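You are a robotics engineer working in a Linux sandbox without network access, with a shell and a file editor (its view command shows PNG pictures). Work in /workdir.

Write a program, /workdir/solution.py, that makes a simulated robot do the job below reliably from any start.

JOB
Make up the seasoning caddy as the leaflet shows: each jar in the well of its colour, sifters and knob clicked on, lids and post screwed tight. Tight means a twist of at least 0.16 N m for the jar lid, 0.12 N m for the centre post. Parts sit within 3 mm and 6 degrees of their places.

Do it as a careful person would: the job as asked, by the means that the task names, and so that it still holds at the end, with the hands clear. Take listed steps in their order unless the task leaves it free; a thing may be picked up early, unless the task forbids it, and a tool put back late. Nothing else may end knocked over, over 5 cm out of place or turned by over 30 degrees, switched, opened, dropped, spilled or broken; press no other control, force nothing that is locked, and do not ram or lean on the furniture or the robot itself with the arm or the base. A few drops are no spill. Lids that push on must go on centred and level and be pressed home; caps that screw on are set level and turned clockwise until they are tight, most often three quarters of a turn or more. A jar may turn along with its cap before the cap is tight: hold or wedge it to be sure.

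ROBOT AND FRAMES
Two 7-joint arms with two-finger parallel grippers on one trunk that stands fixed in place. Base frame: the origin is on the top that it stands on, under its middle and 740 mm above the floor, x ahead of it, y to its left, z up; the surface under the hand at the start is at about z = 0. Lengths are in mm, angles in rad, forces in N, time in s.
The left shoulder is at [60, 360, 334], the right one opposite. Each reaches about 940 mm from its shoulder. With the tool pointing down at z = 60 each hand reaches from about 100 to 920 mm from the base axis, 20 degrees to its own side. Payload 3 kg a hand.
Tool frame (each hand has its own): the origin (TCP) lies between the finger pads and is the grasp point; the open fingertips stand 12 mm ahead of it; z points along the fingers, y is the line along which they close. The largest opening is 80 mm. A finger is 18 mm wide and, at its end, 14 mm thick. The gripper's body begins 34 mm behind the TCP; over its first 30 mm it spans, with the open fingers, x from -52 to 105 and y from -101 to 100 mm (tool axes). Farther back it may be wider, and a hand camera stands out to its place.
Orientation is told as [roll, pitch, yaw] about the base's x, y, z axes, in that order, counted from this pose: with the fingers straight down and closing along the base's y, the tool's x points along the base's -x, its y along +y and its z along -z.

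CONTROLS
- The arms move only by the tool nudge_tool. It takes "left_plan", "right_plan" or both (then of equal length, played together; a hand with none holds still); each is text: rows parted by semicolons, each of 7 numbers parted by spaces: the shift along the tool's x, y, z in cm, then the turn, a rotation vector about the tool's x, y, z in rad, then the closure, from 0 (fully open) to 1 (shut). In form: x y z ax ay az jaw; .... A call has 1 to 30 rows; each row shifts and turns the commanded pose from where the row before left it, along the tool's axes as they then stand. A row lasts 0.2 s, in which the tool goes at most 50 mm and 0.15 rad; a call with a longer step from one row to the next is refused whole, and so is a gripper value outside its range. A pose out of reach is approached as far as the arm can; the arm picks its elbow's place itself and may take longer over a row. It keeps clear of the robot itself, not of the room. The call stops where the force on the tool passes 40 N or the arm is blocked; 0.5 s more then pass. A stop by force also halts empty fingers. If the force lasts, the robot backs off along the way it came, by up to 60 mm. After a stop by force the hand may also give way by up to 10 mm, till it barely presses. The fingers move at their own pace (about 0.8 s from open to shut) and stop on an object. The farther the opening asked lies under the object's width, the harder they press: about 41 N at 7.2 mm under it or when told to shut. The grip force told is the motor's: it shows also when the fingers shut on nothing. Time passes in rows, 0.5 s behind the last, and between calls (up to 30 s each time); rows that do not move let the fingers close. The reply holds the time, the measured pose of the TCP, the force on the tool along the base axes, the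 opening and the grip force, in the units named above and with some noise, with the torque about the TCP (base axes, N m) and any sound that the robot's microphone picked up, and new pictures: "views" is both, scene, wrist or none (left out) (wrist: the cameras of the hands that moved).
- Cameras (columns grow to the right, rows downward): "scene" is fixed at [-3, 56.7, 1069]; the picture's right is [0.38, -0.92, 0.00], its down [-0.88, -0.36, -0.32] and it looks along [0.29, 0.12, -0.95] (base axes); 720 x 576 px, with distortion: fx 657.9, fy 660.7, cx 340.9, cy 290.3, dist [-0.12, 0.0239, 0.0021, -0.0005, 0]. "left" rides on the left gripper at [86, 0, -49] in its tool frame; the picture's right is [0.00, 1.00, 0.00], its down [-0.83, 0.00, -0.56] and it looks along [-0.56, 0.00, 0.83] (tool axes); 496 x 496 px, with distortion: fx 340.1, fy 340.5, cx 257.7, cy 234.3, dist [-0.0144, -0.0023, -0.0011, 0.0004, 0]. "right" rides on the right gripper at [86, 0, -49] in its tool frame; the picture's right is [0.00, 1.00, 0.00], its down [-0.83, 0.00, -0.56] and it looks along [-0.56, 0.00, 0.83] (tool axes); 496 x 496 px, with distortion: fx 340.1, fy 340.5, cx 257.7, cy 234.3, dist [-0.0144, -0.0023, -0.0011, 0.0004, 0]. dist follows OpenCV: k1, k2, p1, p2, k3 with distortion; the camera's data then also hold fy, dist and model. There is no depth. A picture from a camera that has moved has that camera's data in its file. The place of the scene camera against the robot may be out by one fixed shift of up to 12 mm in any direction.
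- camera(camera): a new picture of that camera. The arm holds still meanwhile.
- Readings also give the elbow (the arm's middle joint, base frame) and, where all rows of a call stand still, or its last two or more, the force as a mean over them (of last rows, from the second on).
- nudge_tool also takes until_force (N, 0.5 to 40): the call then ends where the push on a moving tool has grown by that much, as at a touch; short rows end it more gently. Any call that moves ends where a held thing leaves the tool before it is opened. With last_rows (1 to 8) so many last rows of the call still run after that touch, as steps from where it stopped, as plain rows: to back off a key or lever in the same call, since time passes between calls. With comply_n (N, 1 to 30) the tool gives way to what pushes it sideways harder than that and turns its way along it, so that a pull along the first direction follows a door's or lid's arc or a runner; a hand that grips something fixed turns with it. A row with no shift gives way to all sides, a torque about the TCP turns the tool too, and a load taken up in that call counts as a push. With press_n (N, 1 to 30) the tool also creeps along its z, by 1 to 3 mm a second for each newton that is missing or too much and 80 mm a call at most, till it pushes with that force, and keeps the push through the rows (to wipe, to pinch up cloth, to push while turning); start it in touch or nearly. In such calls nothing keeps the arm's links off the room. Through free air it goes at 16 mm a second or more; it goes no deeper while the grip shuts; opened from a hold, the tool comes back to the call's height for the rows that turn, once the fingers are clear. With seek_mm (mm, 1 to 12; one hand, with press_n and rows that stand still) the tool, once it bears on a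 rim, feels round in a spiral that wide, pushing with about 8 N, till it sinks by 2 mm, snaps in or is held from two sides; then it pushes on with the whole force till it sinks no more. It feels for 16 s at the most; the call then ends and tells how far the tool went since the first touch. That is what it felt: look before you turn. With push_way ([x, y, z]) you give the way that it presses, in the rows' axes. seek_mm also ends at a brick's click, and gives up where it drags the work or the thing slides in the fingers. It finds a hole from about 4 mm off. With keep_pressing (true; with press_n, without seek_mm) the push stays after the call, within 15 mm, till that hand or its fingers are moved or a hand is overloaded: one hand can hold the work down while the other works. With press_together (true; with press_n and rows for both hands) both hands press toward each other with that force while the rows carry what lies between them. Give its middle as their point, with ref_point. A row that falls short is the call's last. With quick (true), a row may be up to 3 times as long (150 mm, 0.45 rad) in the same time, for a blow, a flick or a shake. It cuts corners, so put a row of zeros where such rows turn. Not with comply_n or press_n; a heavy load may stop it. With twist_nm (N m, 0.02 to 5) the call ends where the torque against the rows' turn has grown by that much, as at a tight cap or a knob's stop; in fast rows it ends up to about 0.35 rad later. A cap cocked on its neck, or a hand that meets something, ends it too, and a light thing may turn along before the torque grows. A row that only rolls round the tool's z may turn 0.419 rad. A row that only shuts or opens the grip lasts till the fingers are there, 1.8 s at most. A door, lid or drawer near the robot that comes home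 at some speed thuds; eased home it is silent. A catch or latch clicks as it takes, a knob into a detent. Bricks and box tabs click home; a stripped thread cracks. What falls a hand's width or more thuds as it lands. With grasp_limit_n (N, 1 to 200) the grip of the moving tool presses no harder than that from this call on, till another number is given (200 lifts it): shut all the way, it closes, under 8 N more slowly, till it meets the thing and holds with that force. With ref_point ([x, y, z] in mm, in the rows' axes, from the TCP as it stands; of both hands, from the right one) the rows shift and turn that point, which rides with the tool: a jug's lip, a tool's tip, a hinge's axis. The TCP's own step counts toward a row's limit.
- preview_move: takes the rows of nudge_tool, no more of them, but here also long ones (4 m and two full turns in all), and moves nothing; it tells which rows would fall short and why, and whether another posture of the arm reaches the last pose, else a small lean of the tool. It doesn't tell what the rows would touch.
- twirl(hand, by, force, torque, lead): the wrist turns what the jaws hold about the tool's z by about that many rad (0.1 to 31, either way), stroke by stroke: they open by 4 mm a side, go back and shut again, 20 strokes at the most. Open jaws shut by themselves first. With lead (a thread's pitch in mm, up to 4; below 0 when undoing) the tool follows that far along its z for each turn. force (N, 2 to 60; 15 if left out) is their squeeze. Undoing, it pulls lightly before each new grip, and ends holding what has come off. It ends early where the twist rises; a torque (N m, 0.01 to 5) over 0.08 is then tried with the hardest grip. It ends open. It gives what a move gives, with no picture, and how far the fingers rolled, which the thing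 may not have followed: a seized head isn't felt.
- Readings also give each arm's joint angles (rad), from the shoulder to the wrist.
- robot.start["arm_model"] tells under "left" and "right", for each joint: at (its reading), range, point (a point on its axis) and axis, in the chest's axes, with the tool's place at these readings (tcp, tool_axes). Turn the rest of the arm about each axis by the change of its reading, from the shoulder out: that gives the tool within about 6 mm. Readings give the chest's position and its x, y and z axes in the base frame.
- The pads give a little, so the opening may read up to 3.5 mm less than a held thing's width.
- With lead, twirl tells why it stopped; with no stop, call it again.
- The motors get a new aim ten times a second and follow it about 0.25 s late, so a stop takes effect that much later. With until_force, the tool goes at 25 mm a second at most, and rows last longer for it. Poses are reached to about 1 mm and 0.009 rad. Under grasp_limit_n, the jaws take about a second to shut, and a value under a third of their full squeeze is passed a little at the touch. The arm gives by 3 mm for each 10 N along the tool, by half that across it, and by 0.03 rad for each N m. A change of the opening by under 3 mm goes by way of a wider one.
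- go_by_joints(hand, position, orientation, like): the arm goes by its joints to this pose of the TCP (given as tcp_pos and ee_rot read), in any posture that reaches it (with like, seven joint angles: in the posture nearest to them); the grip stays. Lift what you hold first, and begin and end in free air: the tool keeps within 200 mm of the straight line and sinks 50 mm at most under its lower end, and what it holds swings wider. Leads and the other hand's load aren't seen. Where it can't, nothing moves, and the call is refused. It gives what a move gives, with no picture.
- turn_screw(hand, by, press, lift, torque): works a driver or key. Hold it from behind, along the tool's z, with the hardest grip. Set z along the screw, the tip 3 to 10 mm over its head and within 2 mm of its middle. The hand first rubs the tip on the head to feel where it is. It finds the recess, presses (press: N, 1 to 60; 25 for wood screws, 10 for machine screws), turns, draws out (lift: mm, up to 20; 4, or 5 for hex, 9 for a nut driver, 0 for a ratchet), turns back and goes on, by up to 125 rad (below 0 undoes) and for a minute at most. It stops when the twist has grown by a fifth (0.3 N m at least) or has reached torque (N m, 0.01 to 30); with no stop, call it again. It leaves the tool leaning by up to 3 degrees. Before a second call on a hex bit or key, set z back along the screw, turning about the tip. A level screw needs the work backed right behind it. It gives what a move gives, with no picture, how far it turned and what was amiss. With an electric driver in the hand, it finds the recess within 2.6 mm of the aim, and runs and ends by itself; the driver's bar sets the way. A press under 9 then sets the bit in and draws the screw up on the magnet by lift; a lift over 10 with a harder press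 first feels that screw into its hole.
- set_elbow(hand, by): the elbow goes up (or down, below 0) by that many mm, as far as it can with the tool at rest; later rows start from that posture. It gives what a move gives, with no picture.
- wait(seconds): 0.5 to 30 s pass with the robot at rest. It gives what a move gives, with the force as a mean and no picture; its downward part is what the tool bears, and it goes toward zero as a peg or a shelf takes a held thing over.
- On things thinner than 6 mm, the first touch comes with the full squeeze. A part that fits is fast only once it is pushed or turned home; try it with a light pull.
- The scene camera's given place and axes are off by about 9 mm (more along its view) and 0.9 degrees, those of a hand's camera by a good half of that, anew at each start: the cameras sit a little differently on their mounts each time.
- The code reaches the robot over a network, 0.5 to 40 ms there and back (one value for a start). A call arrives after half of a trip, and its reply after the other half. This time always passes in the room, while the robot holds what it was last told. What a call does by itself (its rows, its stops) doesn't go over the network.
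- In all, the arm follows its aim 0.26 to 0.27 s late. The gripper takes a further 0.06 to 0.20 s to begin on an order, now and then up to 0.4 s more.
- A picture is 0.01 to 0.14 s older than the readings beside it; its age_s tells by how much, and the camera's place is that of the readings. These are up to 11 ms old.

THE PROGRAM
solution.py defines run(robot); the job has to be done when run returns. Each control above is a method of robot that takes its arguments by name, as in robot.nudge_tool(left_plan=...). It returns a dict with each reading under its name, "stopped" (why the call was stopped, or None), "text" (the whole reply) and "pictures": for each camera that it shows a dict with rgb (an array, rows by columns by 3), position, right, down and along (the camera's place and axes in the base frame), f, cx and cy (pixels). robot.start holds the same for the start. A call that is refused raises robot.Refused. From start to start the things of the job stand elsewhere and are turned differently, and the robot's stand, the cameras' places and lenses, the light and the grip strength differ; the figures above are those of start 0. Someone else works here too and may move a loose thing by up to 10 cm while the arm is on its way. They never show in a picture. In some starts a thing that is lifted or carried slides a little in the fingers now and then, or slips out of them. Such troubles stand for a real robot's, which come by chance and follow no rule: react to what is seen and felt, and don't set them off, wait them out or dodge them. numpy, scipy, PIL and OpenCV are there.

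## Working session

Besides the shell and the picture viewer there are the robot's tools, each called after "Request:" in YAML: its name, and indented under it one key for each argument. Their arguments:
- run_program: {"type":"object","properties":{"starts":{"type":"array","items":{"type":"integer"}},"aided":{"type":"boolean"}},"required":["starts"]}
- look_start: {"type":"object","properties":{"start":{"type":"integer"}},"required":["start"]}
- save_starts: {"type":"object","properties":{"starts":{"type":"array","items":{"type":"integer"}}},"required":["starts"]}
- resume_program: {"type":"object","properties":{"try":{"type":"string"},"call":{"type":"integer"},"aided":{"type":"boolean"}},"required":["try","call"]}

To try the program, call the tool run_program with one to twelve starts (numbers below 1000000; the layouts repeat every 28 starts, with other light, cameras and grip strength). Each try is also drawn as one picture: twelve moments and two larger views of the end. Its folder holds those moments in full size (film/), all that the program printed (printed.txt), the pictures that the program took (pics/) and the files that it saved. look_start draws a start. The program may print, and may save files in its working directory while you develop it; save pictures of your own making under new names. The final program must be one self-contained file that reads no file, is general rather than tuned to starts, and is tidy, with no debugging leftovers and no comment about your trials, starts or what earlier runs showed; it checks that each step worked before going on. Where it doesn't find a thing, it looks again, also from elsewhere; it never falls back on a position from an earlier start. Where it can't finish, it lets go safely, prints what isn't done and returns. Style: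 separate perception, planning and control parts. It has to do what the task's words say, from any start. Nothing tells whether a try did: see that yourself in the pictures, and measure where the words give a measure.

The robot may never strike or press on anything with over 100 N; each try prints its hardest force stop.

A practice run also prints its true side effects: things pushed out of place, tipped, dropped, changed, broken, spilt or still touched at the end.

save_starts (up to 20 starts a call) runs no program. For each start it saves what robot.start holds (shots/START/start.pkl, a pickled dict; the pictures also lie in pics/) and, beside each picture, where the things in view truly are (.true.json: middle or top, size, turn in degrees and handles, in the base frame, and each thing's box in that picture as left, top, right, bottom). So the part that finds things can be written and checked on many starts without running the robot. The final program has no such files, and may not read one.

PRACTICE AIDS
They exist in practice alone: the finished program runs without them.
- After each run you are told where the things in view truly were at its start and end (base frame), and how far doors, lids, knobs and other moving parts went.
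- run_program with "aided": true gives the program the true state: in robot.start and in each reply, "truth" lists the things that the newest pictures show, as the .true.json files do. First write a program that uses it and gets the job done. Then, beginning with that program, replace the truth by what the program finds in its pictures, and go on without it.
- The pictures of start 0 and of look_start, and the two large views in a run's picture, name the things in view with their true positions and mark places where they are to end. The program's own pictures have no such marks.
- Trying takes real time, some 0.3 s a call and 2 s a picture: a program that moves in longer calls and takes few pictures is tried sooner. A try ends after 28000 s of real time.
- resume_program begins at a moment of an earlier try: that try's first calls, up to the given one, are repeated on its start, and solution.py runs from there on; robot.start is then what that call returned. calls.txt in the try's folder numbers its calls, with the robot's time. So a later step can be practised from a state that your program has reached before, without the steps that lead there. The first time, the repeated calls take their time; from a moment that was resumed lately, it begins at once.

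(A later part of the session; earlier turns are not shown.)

```bash
cd /workdir; cat src/s0_head.py src/s1_shapes.py
```

```text
"""Make up the seasoning caddy: jars into their wells, then sifters, lids, centre post and knob.

Lengths are in mm, angles in rad, forces in N.  A pose is a 4 x 4 matrix in the base frame.  A part's own
frame has its origin in the middle of its foot and z along its axis.
"""
import heapq
from dataclasses import dataclass, field
from functools import lru_cache, partial
from itertools import islice, product
from typing import NamedTuple

import cv2
import numpy as np
from scipy import ndimage
from scipy.optimize import least_squares
from scipy.spatial import cKDTree
from scipy.spatial.transform import Rotation

HANDS = ("left", "right")
UP = np.array([0.0, 0.0, 1.0])
TURN = 2 * np.pi


class Trouble(Exception):
    """A step did not work out; the caller may look again and try another way."""


# ======================================================================================================
# Geometry
# ======================================================================================================

def _spin(angle, i, j):
    angle = np.asarray(angle, float)
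    pose = np.zeros(angle.shape + (4, 4)) + np.eye(4)
    pose[..., i, i] = pose[..., j, j] = np.cos(angle)
    pose[..., j, i] = np.sin(angle)
    pose[..., i, j] = -np.sin(angle)
    return pose


def rot_x(angle):
    return _spin(angle, 1, 2)


def rot_y(angle):
    return _spin(angle, 2, 0)


def rot_z(angle):
    return _spin(angle, 0, 1)


def shift(vector):
    vector = np.asarray(vector, float)
    pose = np.zeros(vector.shape[:-1] + (4, 4)) + np.eye(4)
    pose[..., :3, 3] = vector
    return pose


def twist(vector):
    """The pose of a shift (first three numbers) with a rotation vector (last three)."""
    vector = np.asarray(vector, float)
    pose = shift(vector[..., :3])
    pose[..., :3, :3] = Rotation.from_rotvec(vector[..., 3:]).as_matrix()
    return pose


def untwist(pose):
    return np.concatenate([pose[..., :3, 3], Rotation.from_matrix(pose[..., :3, :3]).as_rotvec()], -1)


def inverse(pose):
    return np.linalg.inv(pose)


def place(pose, points):
    """Points (n, 3) carried by one pose or by a stack of poses."""
    return points @ np.swapaxes(pose[..., :3, :3], -1, -2) + pose[..., None, :3, 3]


def carry_balls(pose, balls):
    """The same for balls, which are rows of x, y, z and radius."""
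    centres = place(pose, balls[:, :3])
    return np.concatenate([centres, np.broadcast_to(balls[:, 3:], centres.shape[:-1] + (1,))], -1)


def balls_at(points, radius):
    return np.c_[points, np.full(len(points), radius)]


def about(point, motion):
    """A motion given in base axes, with its turn made about a point."""
    return shift(point) @ motion @ shift(-np.asarray(point))


def length(vectors):
    return np.linalg.norm(vectors, axis=-1)


def unit(vectors):
    return vectors / np.maximum(length(vectors), 1e-9)[..., None]


def wrap(angle):
    return (angle + np.pi) % TURN - np.pi


def lean(pose):
    """How far a pose's z axis is from pointing up."""
    return np.arccos(np.clip(pose[..., 2, 2], -1, 1))


def angle_between(first, second):
    return length(untwist(inverse(first) @ second)[..., 3:])


def turned_onto(axis, goal):
    """The least turn that brings one direction onto another."""
    normal = np.cross(axis, goal)
    return twist(np.r_[0, 0, 0, unit(normal) * np.arctan2(length(normal), axis @ goal)])


def grid(*axes):
    return np.stack(np.meshgrid(*axes, indexing="ij"), -1).reshape(-1, len(axes)).astype(float)


TOOL_DOWN = np.diag([-1.0, 1.0, -1.0, 1.0])


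def pose_from_reading(position, angles):
    return shift(position) @ rot_z(angles[2]) @ rot_y(angles[1]) @ rot_x(angles[0]) @ TOOL_DOWN


def angles_of(tool):
    turn = tool @ TOOL_DOWN
    yaw = np.arctan2(turn[1, 0], turn[0, 0])
    rest = rot_z(-yaw) @ turn
    return np.array([np.arctan2(-rest[1, 2], rest[1, 1]), np.arctan2(-rest[2, 0], rest[0, 0]), yaw])


# ======================================================================================================
# The parts
# ======================================================================================================

COLOURS = ("red", "yellow", "green", "purple", "blue")      # anticlockwise round the caddy
WELL_CIRCLE, WELL_HALF, WELL_FLOOR, CADDY_TOP = 72.0, 22.8, 10.0, 27.9


def rounded_square(points, half, corner):
    """Signed distance of points from a square with rounded corners; a circle if `corner` equals `half`."""
    beyond = abs(points[..., :2]) - np.asarray(half - corner)[..., None]
    return length(np.maximum(beyond, 0)) + np.minimum(beyond.max(-1), 0) - corner


class Shape:
    """A solid of stacked rings, sampled into coloured patches and into edges.

    A ring is (z, half width, corner radius or None if round, sharp, material up to the next ring); they
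    run from the middle of the foot outwards, up, and in to the middle of the top.
    """

    SIDES = 40

    def __init__(self, rings):
        sizes, sharp, materials = [], [], []
        for ring, after in zip(rings, rings[1:] + rings[-1:]):
            first, last = (np.array([z, half, corner or half]) for z, half, corner, *_ in (ring, after))
            steps = int(length((last - first)[:2]) / 7) + 1
            sizes += list(np.linspace(first, last, steps + 1)[:-1])
            sharp += [ring[3]] + [False] * (steps - 1)
            materials += [ring[4]] * steps
        z, half, corner = np.array(sizes).T[..., None]
        outer = np.flatnonzero(half > 1e-6)
        self.profile = [values[outer, 0] for values in (z + 1e-4 * np.arange(len(z))[:, None], half, corner)]
        self.height, self.half_width = z.max(), half.max()
        self.square = bool((corner < half).any())
        levels = np.linspace(0, self.height, int(self.height / 8) + 3)[1:-1]
        self.balls = np.c_[levels[:, None] * UP, np.interp(levels, *self.profile[:2]) * (1.2 if self.square else 1.03)]

        angle = np.arange(self.SIDES) * TURN / self.SIDES
        outward, radius = np.c_[np.cos(angle), np.sin(angle)], half + 0 * angle
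        for _ in range(8):
            radius = radius - rounded_square(radius[..., None] * outward, half, corner)
        mesh = np.dstack([radius[..., None] * outward, z + 0 * angle])
        beside = np.roll(mesh, -1, 1)
        faces = np.cross(beside[1:] - mesh[:-1], mesh[1:] - beside[:-1]) / 2
        normals = unit(faces)
        chosen = grid(range(len(faces)), range(self.SIDES)).sum(1) % 3 == 0
        self.points = ((mesh + beside)[:-1] + (mesh + beside)[1:]).reshape(-1, 3)[chosen] / 4
        self.areas = 3 * faces.reshape(-1, 3)[chosen]
        self.materials = np.repeat(materials[:-1], self.SIDES)[chosen]
        self.cloud = mesh[outer].reshape(-1, 3)

        along_rings = [mesh[1:-1], beside[1:-1], normals[:-1], normals[1:]]
        across_rings = [mesh[:-1], mesh[1:], normals, np.roll(normals, 1, 1)]
        self.edges = np.concatenate([np.stack(e, 2).reshape(-1, 4, 3) for e in (along_rings, across_rings)])
        self.sharp = np.r_[np.repeat(sharp[1:-1], self.SIDES), np.zeros(normals[..., 0].size, bool)]

    def mark(self, corners, step=6.0):
        """Adds the outline of something level that is seen from above."""
        for first, second in zip(corners, np.roll(corners, -1, 0)):
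            ends = np.linspace(first, second, int(length(second - first) / step) + 2)
            self.edges = np.concatenate([self.edges, [[a, b, UP, UP] for a, b in zip(ends, ends[1:])]])
            self.sharp = np.r_[self.sharp, np.ones(len(ends) - 1, bool)]

    def keep_edges(self, chosen):
        self.edges, self.sharp = self.edges[chosen], self.sharp[chosen]

    def paint(self, points, area, material):
        """Adds level patches of another material."""
        self.points = np.concatenate([self.points, points])
        self.areas = np.concatenate([self.areas, np.tile(UP * area / len(points), (len(points), 1))])
        self.materials = np.r_[self.materials, [material] * len(points)]

    def contains(self, points, skin):
        """Whether points lie deeper than `skin` inside."""
        z = points[..., 2]
        half, corner = (np.interp(z + skin, self.profile[0], sizes) for sizes in self.profile[1:])
        return (rounded_square(points, half, corner) < -skin) & (z > skin) & (z < self.height - skin)


def jar_shape(colour):
    spice = colour + " spice"
    return Shape([(0, 0, None, False, spice), (0, 20, 4, False, spice), (1.5, 21.6, 5, False, spice),
                  (33, 21.9, 5, True, colour), (66.3, 21.9, 5, True, spice), (74, 21.3, 5, False, spice),
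                  (81, 18.2, None, False, "glass"), (82.3, 19.5, None, False, "glass"),
                  (87.6, 19.1, None, False, "glass"), (90.3, 17.2, None, False, "glass"),
                  (95.4, 17.1, None, True, "glass"), (95.4, 15, None, False, spice), (95.4, 0, None, False, spice)])


def turned_shape(*bands, sharp=()):
    """A round solid from bands of a material and its pairs of height and radius; `sharp` pairs are creases."""
    return Shape([(*pair, None, pair in sharp, material) for material, *pairs in bands for pair in pairs])


def well_pose(colour):
    """Where a jar stands in the caddy's frame."""
    return rot_z(COLOURS.index(colour) * TURN / 5) @ shift([WELL_CIRCLE, 0, WELL_FLOOR])


def caddy_shape():
    shape = turned_shape(("wood", (0, 0), (0, 112.7), (CADDY_TOP, 112.7), (CADDY_TOP, 3), (40, 3), (40, 0)))
    shape.points, shape.areas, shape.materials = shape.points[:0], shape.areas[:0], shape.materials[:0]
    shape.keep_edges(length(shape.edges[:, 0, :2]) < 4)
    balls = grid(np.arange(-108, 109, 9), np.arange(-108, 109, 9), [CADDY_TOP - 5], [6.5])
    shape.balls = balls[length(balls[:, :2]) < 108]
    square, top = np.array([[1, 1, 0], [-1, 1, 0], [-1, -1, 0], [1, -1, 0]]), CADDY_TOP - WELL_FLOOR
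    for colour in COLOURS:
        well = well_pose(colour)
        shape.mark(place(well, square * WELL_HALF + [0, 0, top]))
        shape.mark(place(well, square * [5, 17, 0] + [31, 0, top]))
        shape.paint(place(well, grid([-14, -5, 5, 14], [-14, -5, 5, 14], [3])), 1400, colour)
        shape.paint(place(well, grid([29, 33], [-12, 0, 12], [top])), 340, colour)
    return shape


def sifter_shape():
    """Its side lies in shade, so only the rim and the middle hole count as edges."""
    shape = turned_shape(("shade", (0, 0), (0, 19.2)), ("white", (7.3, 19.4), (8.6, 18.6), (8.6, 0)),
                         sharp=[(7.3, 19.4)])
    shape.keep_edges(shape.edges[:, 0, 2] > 6)
    shape.mark(place(rot_z(np.arange(8) * TURN / 8), np.array([[2.0, 0, 8.6]]))[:, 0])
    return shape


KNOB_CREASES = [(0, 7.8), (0, 13.8), (4.6, 19.2), (13.3, 19.1)]
SHAPES = {
    "caddy": caddy_shape(),
    "sifter": sifter_shape(),
    "lid": turned_shape(("black", (0, 0), (0, 23.5), (20.6, 22.3), (20.6, 0)), sharp=[(20.6, 22.3)]),
    "post": turned_shape(("brown", (0, 0), (0, 17), (6, 17), (8.2, 11), (125.3, 10.9)),
                         ("steel", (125.3, 6), (135.5, 5.9), (136.5, 4.5), (136.5, 0)), sharp=[(125.3, 10.9)]),
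    "knob": turned_shape(("hole", (0, 0)), ("brown", *KNOB_CREASES, (20, 18.8), (24, 15.9), (27, 8.8), (28.6, 3),
                                            (29, 0)), sharp=KNOB_CREASES),
    **{colour + " jar": jar_shape(colour) for colour in COLOURS}}
NEEDED = {**{name: 1 for name in SHAPES}, "sifter": 5, "lid": 5}


@dataclass(eq=False)
class Part:
    name: str
    pose: np.ndarray
    sights: list = field(default_factory=list)      # views, with depth pictures, of it where it is now
    base: "Part" = None                             # what it is mounted on
    turned: float = 0.0                             # how far it has been screwed on
    slack: bool = False                             # on its thread, but not tight yet

    @property
    def shape(self):
        return SHAPES[self.name]

    @property
    def kind(self):
        return self.name.split()[-1]

    @property
    def middle(self):
        return place(self.pose, UP[None] * self.shape.height / 2)[0]

    @property
    def stands(self):
        return lean(self.pose) < 1e-3

    def cloud(self):
        return place(self.pose, self.shape.cloud)

    def balls(self):
        return carry_balls(self.pose, self.shape.balls)

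    def stack(self):
        """This part and all that it is mounted on, from the top down."""
        return [self] + (self.base.stack() if self.base else [])


@dataclass(eq=False)
class Seat:
    """Where a part of some name belongs."""
    name: str
    base: Part
    offset: np.ndarray

    @property
    def pose(self):
        return self.base.pose @ self.offset


def seats_for(kind, parts):
    """The seats for one kind of part on what is mounted so far."""
    base_kind, height = {"jar": ("caddy", 0), "sifter": ("jar", 89.0), "lid": ("sifter", -10.0),
                         "post": ("caddy", CADDY_TOP), "knob": ("post", 125.4)}[kind]
    bases = [part for part in parts if part.kind == base_kind and part.stack()[-1].kind == "caddy"]
    if kind == "jar":
        return [Seat(colour + " jar", base, well_pose(colour)) for base in bases for colour in COLOURS]
    return [Seat(kind, base, shift(UP * height)) for base in bases]
```

```bash
cd /workdir; cat src/s2a_view.py src/s2b_colour.py
```

```text
# ======================================================================================================
# Perception: pictures
# ======================================================================================================

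def given_pose(picture):
    pose = shift(picture["position"])
    axes = np.stack([picture[axis] for axis in ("right", "down", "along")], 1)
    pose[:3, :3] = Rotation.from_matrix(axes).as_matrix()
    return pose


@dataclass(eq=False)
class Camera:
    """What is learnt about one hand's camera."""
    mount: np.ndarray                                               # its given pose in the tool frame
    error: np.ndarray = field(default_factory=lambda: np.zeros(6))  # how it really sits, as a twist
    cast: np.ndarray = None                                         # the table's hue as it shows it


class View:
    """One picture of a hand's camera, freed of distortion; `tool` is the hand's pose at the time."""

    def __init__(self, picture, camera, tool):
        self.camera, self.given = camera, tool @ camera.mount
        self.focal = np.array([picture["f"], picture.get("fy", picture["f"])])
        self.centre = np.array([picture["cx"], picture["cy"]])
        matrix = np.diag([*self.focal, 1])
        matrix[:2, 2] = self.centre
        self.size = np.array(picture["rgb"].shape[1::-1])
        maps = cv2.initUndistortRectifyMap(matrix, np.array(picture.get("dist", np.zeros(5)), float), None, matrix,
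                                           self.size.tolist(), cv2.CV_32FC1)
        self.rgb = cv2.remap(np.ascontiguousarray(picture["rgb"], np.uint8), *maps, cv2.INTER_CUBIC,
                             borderMode=cv2.BORDER_REPLICATE)
        self.fixed_depth = np.full(self.size[::-1] // 2 + 1, np.inf, np.float32)

    @property
    def pose(self):
        return self.given @ twist(self.camera.error)

    def pixels(self, seen):
        """Pixels of points in the camera's frame, and whether they are in the picture."""
        pixels = seen[..., :2] / np.maximum(seen[..., 2:], 1) * self.focal + self.centre
        inside = ((pixels > 3) & (pixels < self.size - 4)).all(-1) & (seen[..., 2] > 20)
        return np.where(inside[..., None], pixels, 0), inside

    def depth_with(self, balls):
        """A half-size picture of how far off the robot and these balls are."""
        centres = place(inverse(self.pose), balls[:, :3])
        depth = np.full_like(self.fixed_depth, np.inf)
        for index in np.argsort(-centres[:, 2]):
            (x, y, z), radius = centres[index], balls[index, 3]
            if z > radius + 5 and max(abs(x), abs(y)) < z + 2 * radius:
                centre = (np.array([x, y]) / z * self.focal + self.centre) / 2
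                size = self.focal[0] / 2 * radius / np.sqrt(z * z - radius * radius)
                stretch = length(centres[index]) / np.sqrt(z * z - radius * radius)
                cv2.ellipse(depth, (centre, (2 * size * stretch, 2 * size), np.degrees(np.arctan2(y, x))), z, -1)
        return np.minimum(depth, self.fixed_depth)

    def shows(self, seen, depth):
        """Pixels of points in the camera's frame, and whether nothing in the depth picture hides them."""
        pixels, inside = self.pixels(seen)
        column, row = np.moveaxis((pixels / 2 + 0.5).astype(int), -1, 0)
        return pixels, inside & (seen[..., 2] < depth[row, column])

    def rays(self, pixels):
        return unit(np.c_[(pixels - self.centre) / self.focal, np.ones(len(pixels))])


# ======================================================================================================
# Perception: exact poses from edges, and how the cameras sit
# ======================================================================================================

CAMERA_SPREAD = np.array([5, 5, 5, 0.008, 0.008, 0.008])


def visible_edges(shape, pose, view, depth):
    """The outline and the creases of a shape as a view shows them: ends in the camera's frame."""
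    to_camera = inverse(view.pose) @ pose
    eye = inverse(to_camera)[:3, 3]
    middles = shape.edges[:, :2].mean(1)
    rays = unit(eye - middles)
    facing = np.einsum("nki,ni->nk", shape.edges[:, 2:], rays)
    index = np.flatnonzero((facing.prod(1) < 0) | shape.sharp & (facing.max(1) > 0.15))
    towards_eye = middles[index, None] + rays[index, None] * np.geomspace(2, 140, 16)[:, None]
    index = index[~shape.contains(towards_eye, 0.3).any(1)]
    index = index[view.shows(place(to_camera, middles[index]), depth)[1]]
    return place(to_camera, shape.edges[index, 0]), place(to_camera, shape.edges[index, 1])


def edge_misses(view, first, second, reach):
    """Looks across each edge for the nearest clear step in colour.

    Returns the edges' middles, how each one's pixel offset grows with a shift of it, the offsets, weights.
    """
    middles = (first + second) / 2
    pixels = view.pixels(middles)[0]
    along = (second[:, :2] / second[:, 2:] - first[:, :2] / first[:, 2:]) * view.focal
    weights = np.minimum(length(along) / 5, 1)
    along = unit(along)
    across = along[:, ::-1] * [1, -1]
    offsets = np.arange(-reach - 1.5, reach + 1.6, 0.5)
    spots = pixels[:, None] + offsets[:, None] * across[:, None]
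    profile = sum(cv2.remap(view.rgb, (spots + side * along[:, None]).astype(np.float32), None, cv2.INTER_LINEAR,
                            borderMode=cv2.BORDER_REPLICATE).astype(np.float32) for side in (-1.2, 0, 1.2)) / 3
    profile = ndimage.gaussian_filter1d(profile, 1.0, axis=1)
    steps = (profile[:, 2:] - profile[:, :-2]) / (profile.mean((1, 2), keepdims=True) + 12)
    strength = length(steps) + 1.5 * length(steps - steps.mean(2, keepdims=True))
    before, here, after = strength[:, :-2], strength[:, 1:-1], strength[:, 2:]
    offsets = offsets[2:-2]
    merit = np.sqrt(here) * ((here >= before) & (here >= after)) * np.exp(-(offsets / (reach + 0.5)) ** 2)
    best = np.arange(len(merit)), merit.argmax(1)
    before, here, after = before[best], here[best], after[best]
    misses = offsets[best[1]] + 0.25 * (after - before) / np.maximum(2 * here - before - after, 1e-6)
    clarity = np.clip((here - 0.03) / 0.12, 0, 1) * (merit[best] > 0)
    slope = across * view.focal / middles[:, 2:]
    slope = np.c_[slope, -(slope * middles[:, :2]).sum(1) / middles[:, 2]]
    return middles, slope, np.where(clarity > 0, misses, reach), weights, clarity


def fit_edges(sightings, spreads, cameras=(), reaches=(5, 4, 3, 2, 2)):
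    """Moves parts, and the given cameras on their mounts, until the parts' edges lie on those in the pictures.

    `sightings` maps each part to pairs of a view and its depth picture.  `spreads` maps each part to a
    6 x 6 matrix whose columns are the shifts and turns (base axes, about its middle) that it may well make.
    Returns for each part how much of its edges was found, from 0 to 1.
    """
    parts, cameras = list(sightings), list(cameras)
    moved = np.r_[np.zeros(6 * len(parts)), *[camera.error / CAMERA_SPREAD for camera in cameras]]
    for reach in reaches:
        normal, pull, support = np.eye(len(moved)), -moved, {}
        for index, part in enumerate(parts):
            found = total = 1e-6
            for view, depth in sightings[part]:
                first, second = visible_edges(part.shape, part.pose, view, depth)
                if not len(first):
                    continue
                middles, slope, misses, weights, clarity = edge_misses(view, first, second, reach)
                found += weights @ (clarity * np.exp(-(misses / 1.2) ** 2))
                total += weights.sum()
                pose, rows = view.pose, np.zeros((len(misses), len(moved)))
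                outer = slope @ pose[:3, :3].T
                lever = place(pose, middles) - part.middle
                rows[:, 6 * index:6 * index + 6] = np.c_[outer, np.cross(lever, outer)] @ spreads[part]
                if view.camera in cameras:
                    start = 6 * (len(parts) + cameras.index(view.camera))
                    rows[:, start:start + 6] = -np.c_[slope, np.cross(middles, slope)] * CAMERA_SPREAD
                weights = weights * clarity / (1 + (misses / (0.3 * reach)) ** 2)
                normal += rows.T @ (rows * weights[:, None])
                pull += rows.T @ (weights * misses)
            support[part] = found / total
        step = np.linalg.solve(normal, pull)
        moved += step
        for part, change in zip(parts, step.reshape(-1, 6)):
            part.pose = about(part.middle, twist(spreads[part] @ change)) @ part.pose
        for camera, change in zip(cameras, step.reshape(-1, 6)[len(parts):]):
            camera.error = camera.error + change * CAMERA_SPREAD
    return support


def matched_rays(views):
    """Rows of two views' indices and the rays along which both see the same speck of texture."""
    sift, matcher, features, rows = cv2.SIFT_create(500, contrastThreshold=0.02), cv2.BFMatcher(), [], []
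    for view in views:
        grey = cv2.cvtColor(view.rgb, cv2.COLOR_RGB2GRAY)
        clear = cv2.resize(np.uint8(view.fixed_depth > 200), grey.shape[::-1])
        keys, descriptors = sift.detectAndCompute(np.uint8(np.clip(75 * np.log(grey / 8 + 0.75), 0, 255)), clear)
        features.append((view.rays(np.array([key.pt for key in keys]).reshape(-1, 2) - 0.25), descriptors))
    for i, j in zip(*np.triu_indices(len(views), 1)):
        apart = length(views[i].given[:3, 3] - views[j].given[:3, 3])
        if 30 < apart < 600 and min(len(features[i][0]), len(features[j][0])) > 1:
            for best, second in matcher.knnMatch(features[i][1], features[j][1], k=2):
                if best.distance < 0.75 * second.distance:
                    rows.append([i, j, *features[i][0][best.queryIdx], *features[j][0][best.trainIdx]])
    return np.array(rows).reshape(-1, 8)


def align_cameras(views, cameras):
    """A first measure of how the cameras sit: rays to the same speck must meet."""
    rows = matched_rays(views)
    given = np.array([view.given for view in views])
    owner = [cameras.index(view.camera) for view in views]

    def meet(errors):
        poses = given @ twist(errors.reshape(-1, 6) * CAMERA_SPREAD)[owner]
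        first, second = poses[rows[:, 0].astype(int)], poses[rows[:, 1].astype(int)]
        one = np.einsum("nij,nj->ni", first[:, :3, :3], rows[:, 2:5])
        other = np.einsum("nij,nj->ni", second[:, :3, :3], rows[:, 5:])
        base, normal = second[:, :3, 3] - first[:, :3, 3], np.cross(one, other)
        ranges = np.array([(np.cross(base, ray) * normal).sum(1) for ray in (other, one)])
        ranges /= (normal ** 2).sum(1) + 1e-9
        return views[0].focal[0] * (base * unit(normal)).sum(1) / np.maximum(np.hypot(*ranges), 1), ranges

    errors = np.zeros(6 * len(cameras))
    misses, ranges = meet(errors)
    rows = rows[(abs(misses) < 15) & ((ranges > 80) & (ranges < 900)).all(0)]
    for scale in (4, 1.5, 0.5, 0.3):
        errors = least_squares(lambda x: np.r_[meet(x)[0], 0.3 * x], errors, loss="cauchy", f_scale=scale).x
    for camera, error in zip(cameras, errors.reshape(-1, 6)):
        camera.error = error * CAMERA_SPREAD


# ======================================================================================================
# Perception: colours
# ======================================================================================================

# Hue (degrees) and saturation in the plane of log(R/G), log(B/G); their scatter along and across; the log
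# of the brightness against the surroundings, and its scatter.
MATERIALS = {
    "wood": (-57, 0.42, 0.06, 0.018, 0.0, 0.16), "beige": (-62, 0.22, 0.035, 0.014, 0.0, 0.16),
    "teal": (-170, 0.42, 0.05, 0.035, 0.0, 0.16), "paper": (-58, 0.08, 0.045, 0.02, 0.1, 0.35),
    "white": (-61, 0.08, 0.045, 0.03, 0.55, 0.25), "black": (-49, 0.1, 0.09, 0.07, -0.8, 0.4),
    "brown": (-47, 0.52, 0.11, 0.035, -0.75, 0.32), "glass": (-59, 0.16, 0.07, 0.03, 0.05, 0.4),
    "steel": (-49, 0.14, 0.14, 0.03, -0.3, 0.5), "hole": (-47, 0.45, 0.25, 0.08, -1.5, 0.45),
    "shade": (-61, 0.12, 0.1, 0.08, -0.2, 0.6),
    "red": (-13, 0.95, 0.3, 0.11, -0.4, 0.4), "red spice": (-20, 0.75, 0.3, 0.09, -0.4, 0.4),
    "yellow": (-78, 1.3, 0.45, 0.08, -0.1, 0.3), "yellow spice": (-64, 0.95, 0.35, 0.09, -0.2, 0.3),
    "green": (-124, 0.73, 0.25, 0.14, -0.4, 0.4), "green spice": (-90, 0.45, 0.15, 0.08, -0.4, 0.4),
    "purple": (46, 0.58, 0.22, 0.11, -0.45, 0.35), "purple spice": (-66, 0.34, 0.08, 0.035, -0.05, 0.4),
    "blue": (113, 0.45, 0.19, 0.08, -0.4, 0.35), "blue spice": (-50, 0.18, 0.08, 0.045, -0.7, 0.4),
}
FLOORS = ("wood", "beige", "teal")


def tint(material):
    hue, saturation = MATERIALS[material][:2]
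    return saturation * np.array([np.cos(np.radians(hue)), np.sin(np.radians(hue))])


def chroma(rgb):
    logs = np.log(cv2.GaussianBlur(rgb.astype(np.float32), (0, 0), 0.7) + 4)
    return logs[..., ::2] - logs[..., 1:2]


def colour_cast(views):
    """How far a camera's colours are off, going by the table's wood."""
    hues = np.concatenate([chroma(view.rgb)[::6, ::6].reshape(-1, 2) for view in views]) - tint("wood")
    cast = np.zeros(2)
    for reach in (0.14, 0.1, 0.08, 0.06, 0.06):
        cast = np.r_[hues[length(hues - cast) < reach], [cast]].mean(0)
    return cast


@lru_cache(maxsize=40)
def colour_features(view):
    """Chroma, and brightness against the surroundings, for every second pixel."""
    pose = view.pose
    distance = np.clip(pose[2, 3] / max(-pose[2, 2], 0.3), 160, 600)
    grey = cv2.GaussianBlur(view.rgb, (0, 0), 0.7)[::2, ::2].mean(2)
    around = cv2.medianBlur(np.uint8(grey), 2 * int(28 * view.focal[0] / distance) + 1)
    hues = chroma(view.rgb)[::2, ::2] - view.camera.cast
    return np.dstack([hues, np.log((grey + 4) / (around + 4.0))]).astype(np.float32)


def likelihood(features, material, use_brightness=True):
    _, saturation, along, across, brightness, scatter = MATERIALS[material]
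    axis = unit(tint(material)).astype(np.float32)
    squares = ((features[..., :2] @ axis - saturation) / along) ** 2 + (
        features[..., 1::-1] @ (axis * np.float32([1, -1])) / across) ** 2
    if use_brightness:
        squares = squares + ((features[..., 2] - brightness) / scatter) ** 2
    return (1 + squares / 6) ** -4.5 / (16 * along * across * (scatter if use_brightness else 0.4))


@lru_cache(maxsize=40)
def background(view):
    return sum(likelihood(colour_features(view), floor) for floor in FLOORS) / 3 + 0.05


@lru_cache(maxsize=400)
def evidence(view, material):
    """From -1 to 1: whether each pixel shows this material rather than a floor or anything else."""
    odds = likelihood(colour_features(view), material) / background(view)
    return np.float16(np.clip(np.log(odds + 1e-6) / 2.5, -1, 1))


@lru_cache(maxsize=40)
def floor_shares(view):
    """For each pixel the chance that it shows wood, beige or teal, whatever the shade."""
    chances = np.dstack([likelihood(colour_features(view), name, False) for name in (*FLOORS, "paper")])
    return np.float16(chances[..., :3] / (chances.sum(2, keepdims=True) + 0.3))


def sample(view, depth, seen, image):
    """A half-size image's values at points in the camera's frame, and which of the points are in sight."""
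    pixels, shown = view.shows(seen, depth)
    column, row = np.moveaxis((pixels / 2 + 0.5).astype(int), -1, 0)
    return image[row, column], shown


def colour_score(shape, poses, sights):
    """For each pose: the visible area (mm2, over all views) weighed by its evidence, and that area itself."""
    score, area = np.zeros((2, len(poses)))
    for view, depth in sights:
        to_camera = np.float32(inverse(view.pose) @ poses)
        seen = place(to_camera, np.float32(shape.points))
        facing = -np.einsum("pni,pni->pn", np.float32(shape.areas) @ to_camera[:, :3, :3].swapaxes(1, 2), unit(seen))
        for material in set(shape.materials):
            chosen = shape.materials == material
            values, shown = sample(view, depth, seen[:, chosen], evidence(view, material))
            weights = np.maximum(facing[:, chosen], 0) * shown
            score += (weights * values).sum(1)
            area += weights.sum(1)
    return score, area


def climb(score, poses, spread, rng, settle=None, rounds=6, keep=5, brood=14):
    """The best pose found by varying the best ones again and again; `spread` is in base axes."""
    values = score(poses)
    for scale in 0.65 ** np.arange(rounds):
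        best = np.argsort(-values)[:keep]
        parents = np.repeat(poses[best], brood, 0)
        centres = shift(parents[:, :3, 3])
        young = centres @ twist(rng.normal(size=(len(parents), 6)) * spread * scale) @ inverse(centres) @ parents
        young = settle(young) if settle else young
        poses, values = np.concatenate([poses[best], young]), np.r_[values[best], score(young)]
    return poses[values.argmax()], values.max()
```

```bash
cd /workdir; cat src/s2c_table.py src/s2d_parts.py src/s2e_scene.py
```

```text
# ======================================================================================================
# Perception: the table, its boards, the walls and the leaflets
# ======================================================================================================

BOARD = 8.0                                 # thickness of the cutting boards
PAGE_HALF, PAGE_SLOPE, STAND_DEPTH = 210.0, np.array([139.0, 0, 264]), 193.0


class TableMap:
    """A plan of the table: which floor each cell has, as far as it has been seen."""

    STEP = 8.0
    XS, YS = np.arange(-140, 1000, STEP), np.arange(-1200, 1300, STEP)

    def __init__(self):
        self.cells = grid(self.XS, self.YS, [BOARD / 2])
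        self.sums = np.zeros((len(self.cells), 4))

    def add(self, view, depth):
        shares, shown = sample(view, depth, place(inverse(view.pose), self.cells), floor_shares(view))
        weights = shown * (length(self.cells - view.pose[:3, 3]) < 800)
        self.sums += np.c_[shares, np.ones(len(shares))] * weights[:, None]

    def floors(self):
        """For each cell the index of its floor, or -1."""
        shares = self.sums[:, :3] / np.maximum(self.sums[:, 3:], 1)
        return np.where(shares.sum(1) > 0.5, shares.argmax(1), -1).reshape(len(self.XS), -1)

    def extent(self):
        """How far the table is known to go: back, left and right."""
        wood = ndimage.binary_opening(self.floors() == 0, np.ones((5, 5))) & (self.XS[:, None] > 100)
        xs, ys = self.XS[wood.sum(1) > 14], self.YS[wood[self.XS < 480].sum(0) > 10]
        return (xs.max(), ys.max(), ys.min()) if len(xs) and len(ys) else (0.0, 0.0, 0.0)

    def heights(self):
        """The floor's height in each cell.  A board is a rectangle, whatever stands on it."""
        back, left, _ = self.extent()
        floors = np.where((self.XS[:, None] < back - 30) & (self.YS < left - 30), self.floors(), -1)
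        mask = np.zeros(floors.shape, np.uint8)
        for floor in (1, 2):
            patches, count = ndimage.label(ndimage.binary_opening(floors == floor, np.ones((4, 4))))
            if count:
                largest = patches == 1 + np.bincount(patches.ravel())[1:].argmax()
                corners = cv2.boxPoints(cv2.minAreaRect(np.float32(np.argwhere(largest)[:, ::-1])))
                cv2.fillConvexPoly(mask, np.round(corners).astype(np.int32), 1)
        return BOARD * mask

    def lookup(self, plan, points):
        index = np.round((points[..., :2] - [self.XS[0], self.YS[0]]) / self.STEP).astype(int)
        return plan[tuple(np.moveaxis(np.clip(index, 0, np.array(plan.shape) - 1), -1, 0))]


def leaflet_points(pose):
    page = grid(np.linspace(0, 1, 28), np.linspace(-PAGE_HALF, PAGE_HALF, 39))
    sides = grid(np.linspace(0, STAND_DEPTH, 17), [-PAGE_HALF, -150, 150, PAGE_HALF], np.arange(0, 265, 12))
    behind = (sides[:, 0] >= sides[:, 2] * PAGE_SLOPE[0] / PAGE_SLOPE[2]) & (
        (abs(sides[:, 1]) < PAGE_HALF) | (sides[:, 2] == 0))
    return place(pose, np.r_[page[:, :1] * PAGE_SLOPE + page[:, 1:] * [0, 1, 0], sides[behind]])


def find_leaflets(views, extent, rng):
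    """Poses (middle of the front foot, x pointing back) of the leaflets on their stands."""
    def outline(margin):
        rise, half = np.linspace(0.03, 0.9, 12)[:, None] * PAGE_SLOPE, PAGE_HALF - margin
        foot = grid([margin], np.linspace(-200, 200, 24), [1.9 * max(margin, 0)])
        return np.r_[foot, rise + [0, half, 0], rise - [0, half, 0]]

    def score(poses, margins):
        total = np.zeros(len(poses))
        for view in views:
            to_camera = np.float32(inverse(view.pose) @ poses)
            bare = 1 - floor_shares(view).sum(2, dtype=np.float32)
            for margin in margins:
                inner, shown = sample(view, view.fixed_depth, place(to_camera, outline(margin)),
                                      evidence(view, "paper") > 0)
                outer, also = sample(view, view.fixed_depth, place(to_camera, outline(-margin)), bare)
                total += ((inner * (1 - outer) - 0.5 * (1 - inner)) * (shown & also)).sum(1) / len(margins)
        return total

    back, left, right = extent
    x, y, yaw = grid(np.arange(340, back - 150, 40), np.arange(right, left - 150, 50), [-0.5, -0.25, 0, 0.25, 0.5]).T
    starts = shift(np.c_[x, y, 0 * x]) @ rot_z(yaw)
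    rough, found = score(starts, [30]), []
    for _ in range(3):
        if not len(rough) or rough.max() < -1e5:
            break
        pose, _ = climb(partial(score, margins=[8, 24]), starts[np.argsort(-rough)[:12]], [20, 25, 0, 0, 0, 0.12],
                        rng, rounds=4, brood=10)
        pose, value = climb(partial(score, margins=[3, 6]), pose[None], [6, 8, 0, 0, 0, 0.03], rng, rounds=4, brood=8)
        rough[abs(starts[:, 1, 3] - pose[1, 3]) < 2 * PAGE_HALF] = -1e6
        if value > 20 and all(abs(pose[1, 3] - other[1, 3]) > 400 for other in found):
            found.append(pose)
    return found


def find_clutter(sights, extent):
    """Points of low things that are no known part: no view shows a floor there, and some show a thing."""
    back, left, right = extent
    points = grid(np.arange(-60, back - 15, 10), np.arange(right + 15, left - 15, 10), np.arange(8, 130, 15))
    free, filled = np.zeros((2, len(points)))
    for view, depth in sights:
        floor = cv2.dilate(floor_shares(view).sum(2, dtype=np.float32), np.ones((2, 2))) > 0.25
        kinds = np.where(np.isfinite(depth[:len(floor), :floor.shape[1]]), 0, np.where(floor, 1, 2))
        kind, shown = sample(view, depth, place(inverse(view.pose), points), kinds)
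        free += shown & (kind == 1)
        filled += shown & (kind == 2)
    solid = ((filled >= 2) & (filled > 4 * free)).reshape(len(np.unique(points[:, 0])), -1, 9)
    patches, _ = ndimage.label(solid, np.ones((3, 3, 3)))
    grounded = np.flatnonzero(np.bincount(patches[..., :2].ravel())[1:] >= 5) + 1
    return points[np.isin(patches, grounded).ravel()]


# ======================================================================================================
# Perception: finding the parts
# ======================================================================================================

ANY_WAY = np.diag([5, 5, 4, 0.15, 0.15, 0.15])
SLIDING = np.diag([4, 4, 0.1, 0, 0, 0.1])
FROM_AFAR, FROM_CLOSE = (4, 3, 3, 2, 2), (10, 7, 5, 3, 2, 2)     # pixels within which edges are sought


def resting_ways(name):
    """The turns in which a loose part may lie, in groups that look alike; upright comes first."""
    kind = name.split()[-1]
    ways = [rot_z(np.arange(3 if SHAPES[name].square else 1) * np.pi / 6)]
    lying = rot_z(np.arange(20) * TURN / 20) @ rot_y(np.pi / 2)
    if kind in ("jar", "post"):
        ways.append(lying)
    if kind == "knob":
        ways += [rot_x([np.pi]), *lying[::2, None]]
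    return ways


def likely_places(name, sights, cells, expected):
    """Where in a plan of cells (rows, columns, xy) the colours of a part show; clear and near places first."""
    material, heights = {"sifter": ("white", [12]), "lid": ("black", [20]), "knob": ("brown", [18]),
                         "post": ("brown", [16, 70]), "caddy": ("purple", [20])}.get(
        name, (name.split()[0], [25, 52]))
    peaks = []
    for height in heights:
        points = np.dstack([cells, np.full(cells.shape[:2], height)]).reshape(-1, 3)
        total, seen = np.zeros((2, len(points)))
        for view, depth in sights:
            values, shown = sample(view, depth, place(inverse(view.pose), points), evidence(view, material))
            total += (1 + values) * shown
            seen += shown
        plan = ndimage.gaussian_filter((total / (seen + 0.5)).reshape(cells.shape[:2]), 1.0)
        best = (plan == ndimage.maximum_filter(plan, 9)) & (plan > 0.55)
        peaks += zip(plan[best], cells[best])
    places = []
    for _, cell in sorted(peaks, key=lambda peak: length(peak[1] - expected[:2]) / 700 - peak[0]):
        if all(length(cell - other) > 22 for other in places):
            places.append(cell)
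    return places


def in_sight(point, sights, most):
    """The nearest of the sights that show a point."""
    seen = [place(inverse(view.pose), point[None]) for view, _ in sights]
    order = sorted(range(len(sights)), key=lambda index: length(seen[index][0]))
    return [sights[i] for i in order if sights[i][0].shows(seen[i] * 0.85, sights[i][1])[1][0]][:most]


def is_close(view, part):
    return length(view.pose[:3, 3] - part.middle) < 330


def search_pose(name, starts, sights, floors, rng):
    """The pose of a loose part, near one of the starts, that its colours support best."""
    shape = SHAPES[name]
    centre = shift(UP * shape.height / 2)

    def drop(poses):
        lowest = (poses[:, 2, :3] @ (shape.cloud[::2] - centre[:3, 3]).T).min(1) + poses[:, 2, 3]
        return shift((np.clip(lowest, min(floors), max(floors)) - lowest)[:, None] * UP) @ poses

    def score(poses):
        return colour_score(shape, poses @ inverse(centre), sights)[0]

    rocking = 0.04 if name == "post" else 0.1
    return climb(score, drop(starts @ centre), [5, 5, 4, rocking, rocking, 0.15], rng, drop)[0] @ inverse(centre)


def grade(part, sights, spread, reaches):
    """Fits a part to its edges.  Returns how well edges and colours bear it out: above 0 it is there."""
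    support = fit_edges({part: sights}, {part: spread}, reaches=reaches)[part]
    (score,), (area,) = colour_score(part.shape, part.pose[None], sights)
    return support + 0.6 * score / (area + 300) - 0.58


def best_fit(name, poses, sights, spread, reaches):
    """The best of the fits that begin at these poses: its grade and the part."""
    parts = [Part(name, pose) for pose in poses]
    return max(((grade(part, sights, spread, reaches), part) for part in parts), key=lambda fit: fit[0])


def face_up(part):
    """Of the directions (base axes) in which a part's flat faces look, the one that is nearest to up."""
    axes = part.pose[:3, :3].T if part.shape.square else part.pose[:3, 2:3].T
    return max(np.r_[axes, -axes], key=lambda axis: axis[2])


def levelled(part, floor, ray):
    """The pose of a part laid flat on a floor; its middle moves along a ray."""
    flat = about(part.middle, turned_onto(face_up(part), UP)) @ part.pose
    return shift(ray * (floor - place(flat, part.shape.cloud)[:, 2].min()) / ray[2]) @ flat


def settle(part, floors, reaches):
    """Fits a loose part to its sights, flat on one of the floors unless it clearly leans.  Returns its grade.

    The round knob hardly shows a lean, so at a board's edge it is never taken to be level.
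    """
    ray, lowest = part.middle - part.sights[0][0].pose[:3, 3], part.cloud()[:, 2].min()
    rises = [0] + [floor - lowest for floor in floors if abs(floor - lowest) > 2]
    value, free = best_fit(part.name, [shift(ray * rise / ray[2]) @ part.pose for rise in rises], part.sights,
                           ANY_WAY, reaches)
    slant, ball = np.arccos(min(face_up(free)[2], 1)), part.kind == "knob"
    if slant < 0.6 and not (ball and len(floors) > 1):
        level = best_fit(part.name, [levelled(free, floor, ray) for floor in floors], part.sights, SLIDING,
                         reaches[-4:])
        if slant < (0.6 if ball else 0.2 if len(floors) == 1 else 0.07) or level[0] > value - 0.06:
            value, free = level
    part.pose = free.pose
    return value


def identify(name, spot, sights, floors, rng):
    """The best fit of a loose part of this name near a spot: its grade and the part."""
    sights, fits = in_sight(np.r_[spot, 25], sights, 6), [(-np.inf, None)]
    for way, turns in enumerate(resting_ways(name) if sights else []):
        along = np.arange(-48, 49, 16) if name == "post" and way else [0]
        aside = np.arange(-24, 25, 8) if name.endswith("jar") else [-8, 0, 8]
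        starts = (turns[:, None] @ shift(grid([0], [0], along) - UP * SHAPES[name].height / 2)).reshape(-1, 4, 4)
        starts = shift(grid(aside, aside, [0]) + [*spot, 0])[:, None] @ starts
        part = Part(name, search_pose(name, starts.reshape(-1, 4, 4), sights, floors, rng), sights)
        value = settle(part, floors, FROM_CLOSE if is_close(sights[0][0], part) else FROM_AFAR)
        fits.append((value - 0.05 * bool(way), part))
    return max(fits, key=lambda fit: fit[0])


def search_caddy(starts, members, sights, rng):
    """The caddy's pose that the colours support best; `members` pairs shapes with their poses in its frame."""
    def score(poses):
        return sum(colour_score(shape, poses @ offset, sights)[0] for shape, offset in members)

    rough = np.concatenate([score(chunk) for chunk in np.array_split(starts, len(starts) // 500 + 1)])
    return climb(score, starts[np.argsort(-rough)[:12]], [6, 6, 0, 0, 0, 0.1], rng, rounds=7)[0]


# ======================================================================================================
# Perception: all that is known of the scene
# ======================================================================================================

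NEAR_WALLS = np.array([700.0, 540.0, -1300.0])      # back, left, right: counted as walls till more table is seen
IN_FINGERS = np.diag([2.5, 0.3, 2.5, 0.015, 0.08, 0.015])


class Scene:
    """The table, the parts and the other things on it."""

    def __init__(self, robot_balls, rng):
        self.rng, self.table, self.parts = rng, TableMap(), []
        taken = (robot_balls[:, :2] + robot_balls[:, 3:]).max(0) + 20
        self.walls = self.near_walls = np.r_[np.maximum(NEAR_WALLS[:2], taken), NEAR_WALLS[2]]
        self.floor = self.table.heights()
        self.leaflets = self.clutter = np.zeros((0, 3))

    @property
    def caddy(self):
        return next((part for part in self.parts if part.name == "caddy"), None)

    def lacking(self, name):
        return NEEDED[name] - sum(part.name == name for part in self.parts)

    def loose(self, name):
        return [part for part in self.parts if part.name == name and not part.base]

    def open_seats(self, kind):
        return [seat for seat in seats_for(kind, self.parts)
                if not any(part.name == seat.name and part.base is seat.base for part in self.parts)]

    def slack_parts(self):
        return [part for part in self.parts if part.slack]

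    def points(self, without=()):
        """Points on everything that stands on the table."""
        return np.concatenate([self.leaflets, self.clutter] + [p.cloud() for p in self.parts if p not in without])

    def sights(self, views, without=()):
        balls = np.concatenate([np.zeros((0, 4))] + [part.balls() for part in self.parts if part not in without])
        return [(view, view.depth_with(balls)) for view in views]

    def floors_near(self, point):
        """The heights on which a loose part may stand about here."""
        if length(point[:2] - self.caddy.pose[:2, 3]) < self.caddy.shape.half_width:
            return [CADDY_TOP]
        return np.unique(self.table.lookup(self.floor, point[:2] + grid([-32, 0, 32], [-32, 0, 32])))

    def free_spots(self, without=()):
        """Middles of level, empty patches of the table, and how far the nearest thing is from each."""
        (back, left, right), cells, patch = self.table.extent(), self.table.cells[:, :2], np.ones((11, 11))
        seen = ndimage.binary_erosion(ndimage.binary_closing(self.table.floors() >= 0, patch), patch)
        level = ndimage.minimum_filter(self.floor, 11) == ndimage.maximum_filter(self.floor, 11)
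        inside = ((cells > [100, right + 100]) & (cells < [back - 130, left - 130])).all(1)
        spots = np.c_[cells, self.floor.ravel()][(seen & level).ravel() & inside]
        return spots, cKDTree(np.r_[self.points(without), STAND][:, :2]).query(spots[:, :2])[0]

    def move(self, part, pose):
        """Gives a part a new pose; what is mounted on it goes along."""
        motion = pose @ inverse(part.pose)
        for other in self.parts:
            if part in other.stack():
                other.pose = motion @ other.pose

    def map_table(self, views):
        """Takes the cameras' colour casts, the table's plan and its walls from these views."""
        for cached in (colour_features, background, evidence, floor_shares):
            cached.cache_clear()
        for camera in {view.camera for view in views}:
            camera.cast = colour_cast([view for view in views if view.camera is camera])
        self.table = TableMap()
        for view in views:
            self.table.add(view, view.fixed_depth)
        self.walls = np.r_[np.maximum(self.near_walls[:2], self.table.extent()[:2]), NEAR_WALLS[2]]
        self.floor = self.table.heights()

    def map_leaflets(self, views):
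        poses = find_leaflets(views, self.table.extent(), self.rng)
        self.leaflets = np.concatenate([np.zeros((0, 3))] + [leaflet_points(pose) for pose in poses])
        for view in views:
            view.fixed_depth = view.depth_with(balls_at(self.leaflets, 8))

    def map_clutter(self, views):
        self.clutter = find_clutter(self.sights(views), self.table.extent())
        self._clear_clutter(self.parts)

    def _clear_clutter(self, parts):
        """Forgets the clutter that these parts account for."""
        for part in parts:
            self.clutter = self.clutter[cKDTree(part.cloud()[:, :2]).query(self.clutter[:, :2])[0] > 24]

    def _cells(self, around, reach):
        back, left, right = self.table.extent()
        low, high = np.array([-60, right]), np.array([back, left])
        if around is not None:
            low, high = np.maximum(low, around[:2] - reach), np.minimum(high, around[:2] + reach)
        xs, ys = (np.arange(first, max(last, first + 12), 6) for first, last in zip(low, high))
        return grid(xs, ys).reshape(len(xs), -1, 2)

    def find_caddy(self, views):
        """Looks for the caddy anywhere in these views; tells whether it is there."""
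        sights, best = self.sights(views), (0.0, None)
        for spot in likely_places("caddy", sights, self._cells(None, 0), np.array([300, 0]))[:8]:
            starts = shift(np.r_[spot, 0]) @ rot_z(np.arange(36) * TURN / 36) @ inverse(well_pose("purple"))
            starts[:, 2, 3], near = 0, in_sight(np.r_[spot, 25], sights, 6)
            caddy = Part("caddy", search_caddy(starts, [(SHAPES["caddy"], np.eye(4))], near, self.rng), near)
            best = max(best, (grade(caddy, near, SLIDING, FROM_AFAR), caddy), key=lambda fit: fit[0])
        self.parts += [best[1]] if best[1] else []
        return best[1] is not None

    def refind_caddy(self, views, reach):
        """Looks for the caddy, with its jars, within `reach` of its last place; tells whether it is there."""
        caddy = self.caddy
        jars = [part for part in self.parts if part.base is caddy and part.kind == "jar"]
        members = [(part.shape, inverse(caddy.pose) @ part.pose) for part in [caddy] + jars]
        steps = np.arange(-reach, reach + 1, 12)
        x, y, yaw = grid(steps, steps, np.linspace(-1, 1, 7) * reach / 200).T
        sights = self.sights(views, [part for part in self.parts if caddy in part.stack()])
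        self.move(caddy, search_caddy(shift(np.c_[x, y, 0 * x]) @ caddy.pose @ rot_z(yaw), members, sights, self.rng))
        caddy.sights = self.sights(views, [caddy])
        fitted = Part("caddy", caddy.pose)
        value = grade(fitted, caddy.sights, SLIDING, FROM_CLOSE)
        self.move(caddy, fitted.pose)
        return value > 0

    def find(self, name, views, around=None, reach=0.0):
        """Looks for the lacking loose parts of a name, anywhere or within `reach` of a place.

        The farther from the caddy something lies, the better it has to match to count as a part of its kit.
        """
        sights, fits, lacking = self.sights(views), [], self.lacking(name)
        expected = self.caddy.middle if around is None else around
        for spot in likely_places(name, sights, self._cells(around, reach), expected)[:lacking + 9]:
            if sum(value > 0.5 for value, _ in fits) >= lacking:
                break
            value, part = identify(name, spot, sights, self.floors_near(spot), self.rng)
            if part and not under_stand(part.middle) and not any(overlap(part, p) for p in self.parts):
                value -= max(0, length(part.middle - self.caddy.middle) - 620) / 400
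                rivals = [fit for fit in fits if overlap(part, fit[1])]
                if all(value > fit[0] for fit in rivals):
                    fits = [fit for fit in fits if fit not in rivals] + [(value, part)]
        found = [part for value, part in sorted(fits, key=lambda fit: -fit[0])[:lacking] if value > 0.15]
        self.parts += found
        self._clear_clutter(found)
        return found

    def confirm(self, part, view):
        """Whether a close view shows a part about where it is believed to be; if so it refines the pose.

        A loose part has to match the better, the less the view is backed by earlier ones.
        """
        sights, fixed = self.sights([view], part.stack()[:-1] or [part]), part.base or part is self.caddy
        trial, floors = Part(part.name, part.pose, sights), self.floors_near(part.middle)

        def fit(reaches):
            return grade(trial, trial.sights, SLIDING, reaches) if fixed else settle(trial, floors, reaches)

        value = fit(FROM_CLOSE)
        change = length(trial.middle - part.middle)
        backed = sum(is_close(earlier, part) for earlier, _ in part.sights) > 1 and change < 5
        if value < (0 if fixed or backed else 0.5 if change > 3 or part.kind == "knob" else 0.2):
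            return False
        if part.sights and change < (1.5 if fixed else 5):
            trial.sights = sights + part.sights[:3]
            fit(FROM_AFAR)
        part.sights = trial.sights
        self.move(part, trial.pose)
        return True

    def calibrate(self, views, cameras):
        """Refines how the cameras sit, together with the places of the level parts."""
        parts = [part for part in self.parts if part.stands and part.kind in ("caddy", "sifter", "lid")]
        for part in parts:
            part.sights = in_sight(part.middle, self.sights(views, [part]), 8)
        for _ in range(2):
            fit_edges({part: part.sights for part in parts}, {part: SLIDING for part in parts}, cameras)
        for part in self.parts:
            if part is not self.caddy:
                part.sights = in_sight(part.middle, self.sights(views, [part]), 5) or part.sights
                settle(part, self.floors_near(part.middle), FROM_AFAR)


def overlap(part, other):
    """Whether two fits claim the same room."""
    return other.shape.contains(place(inverse(other.pose), part.cloud()), 2).mean() > 0.1 or (
        length(part.middle - other.middle) < 20)


def held_pose(name, pose, view, tool):
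    """Where a view shows a part that was last held at this pose; both poses are in the tool frame.

    If it isn't clearly there, it may have slid down between the pads or swung round them.
    """
    axes, fits = np.kron(np.eye(2), tool[:3, :3]), []
    down = unit(-tool[2, :3] * [1, 0, 1])
    for slide, swing in product(np.arange(0, SHAPES[name].height / 3 + 4, 5), (0, 0.25, -0.25)):
        part = Part(name, tool @ rot_y(swing) @ shift(slide * down) @ pose)
        value = grade(part, [(view, view.fixed_depth)], axes @ IN_FINGERS, FROM_CLOSE)
        fits.append((value - 0.08 * bool(fits), inverse(tool) @ part.pose))
        if fits[0][0] > 0.45:
            break
    return max(fits, key=lambda fit: fit[0])[1]
```

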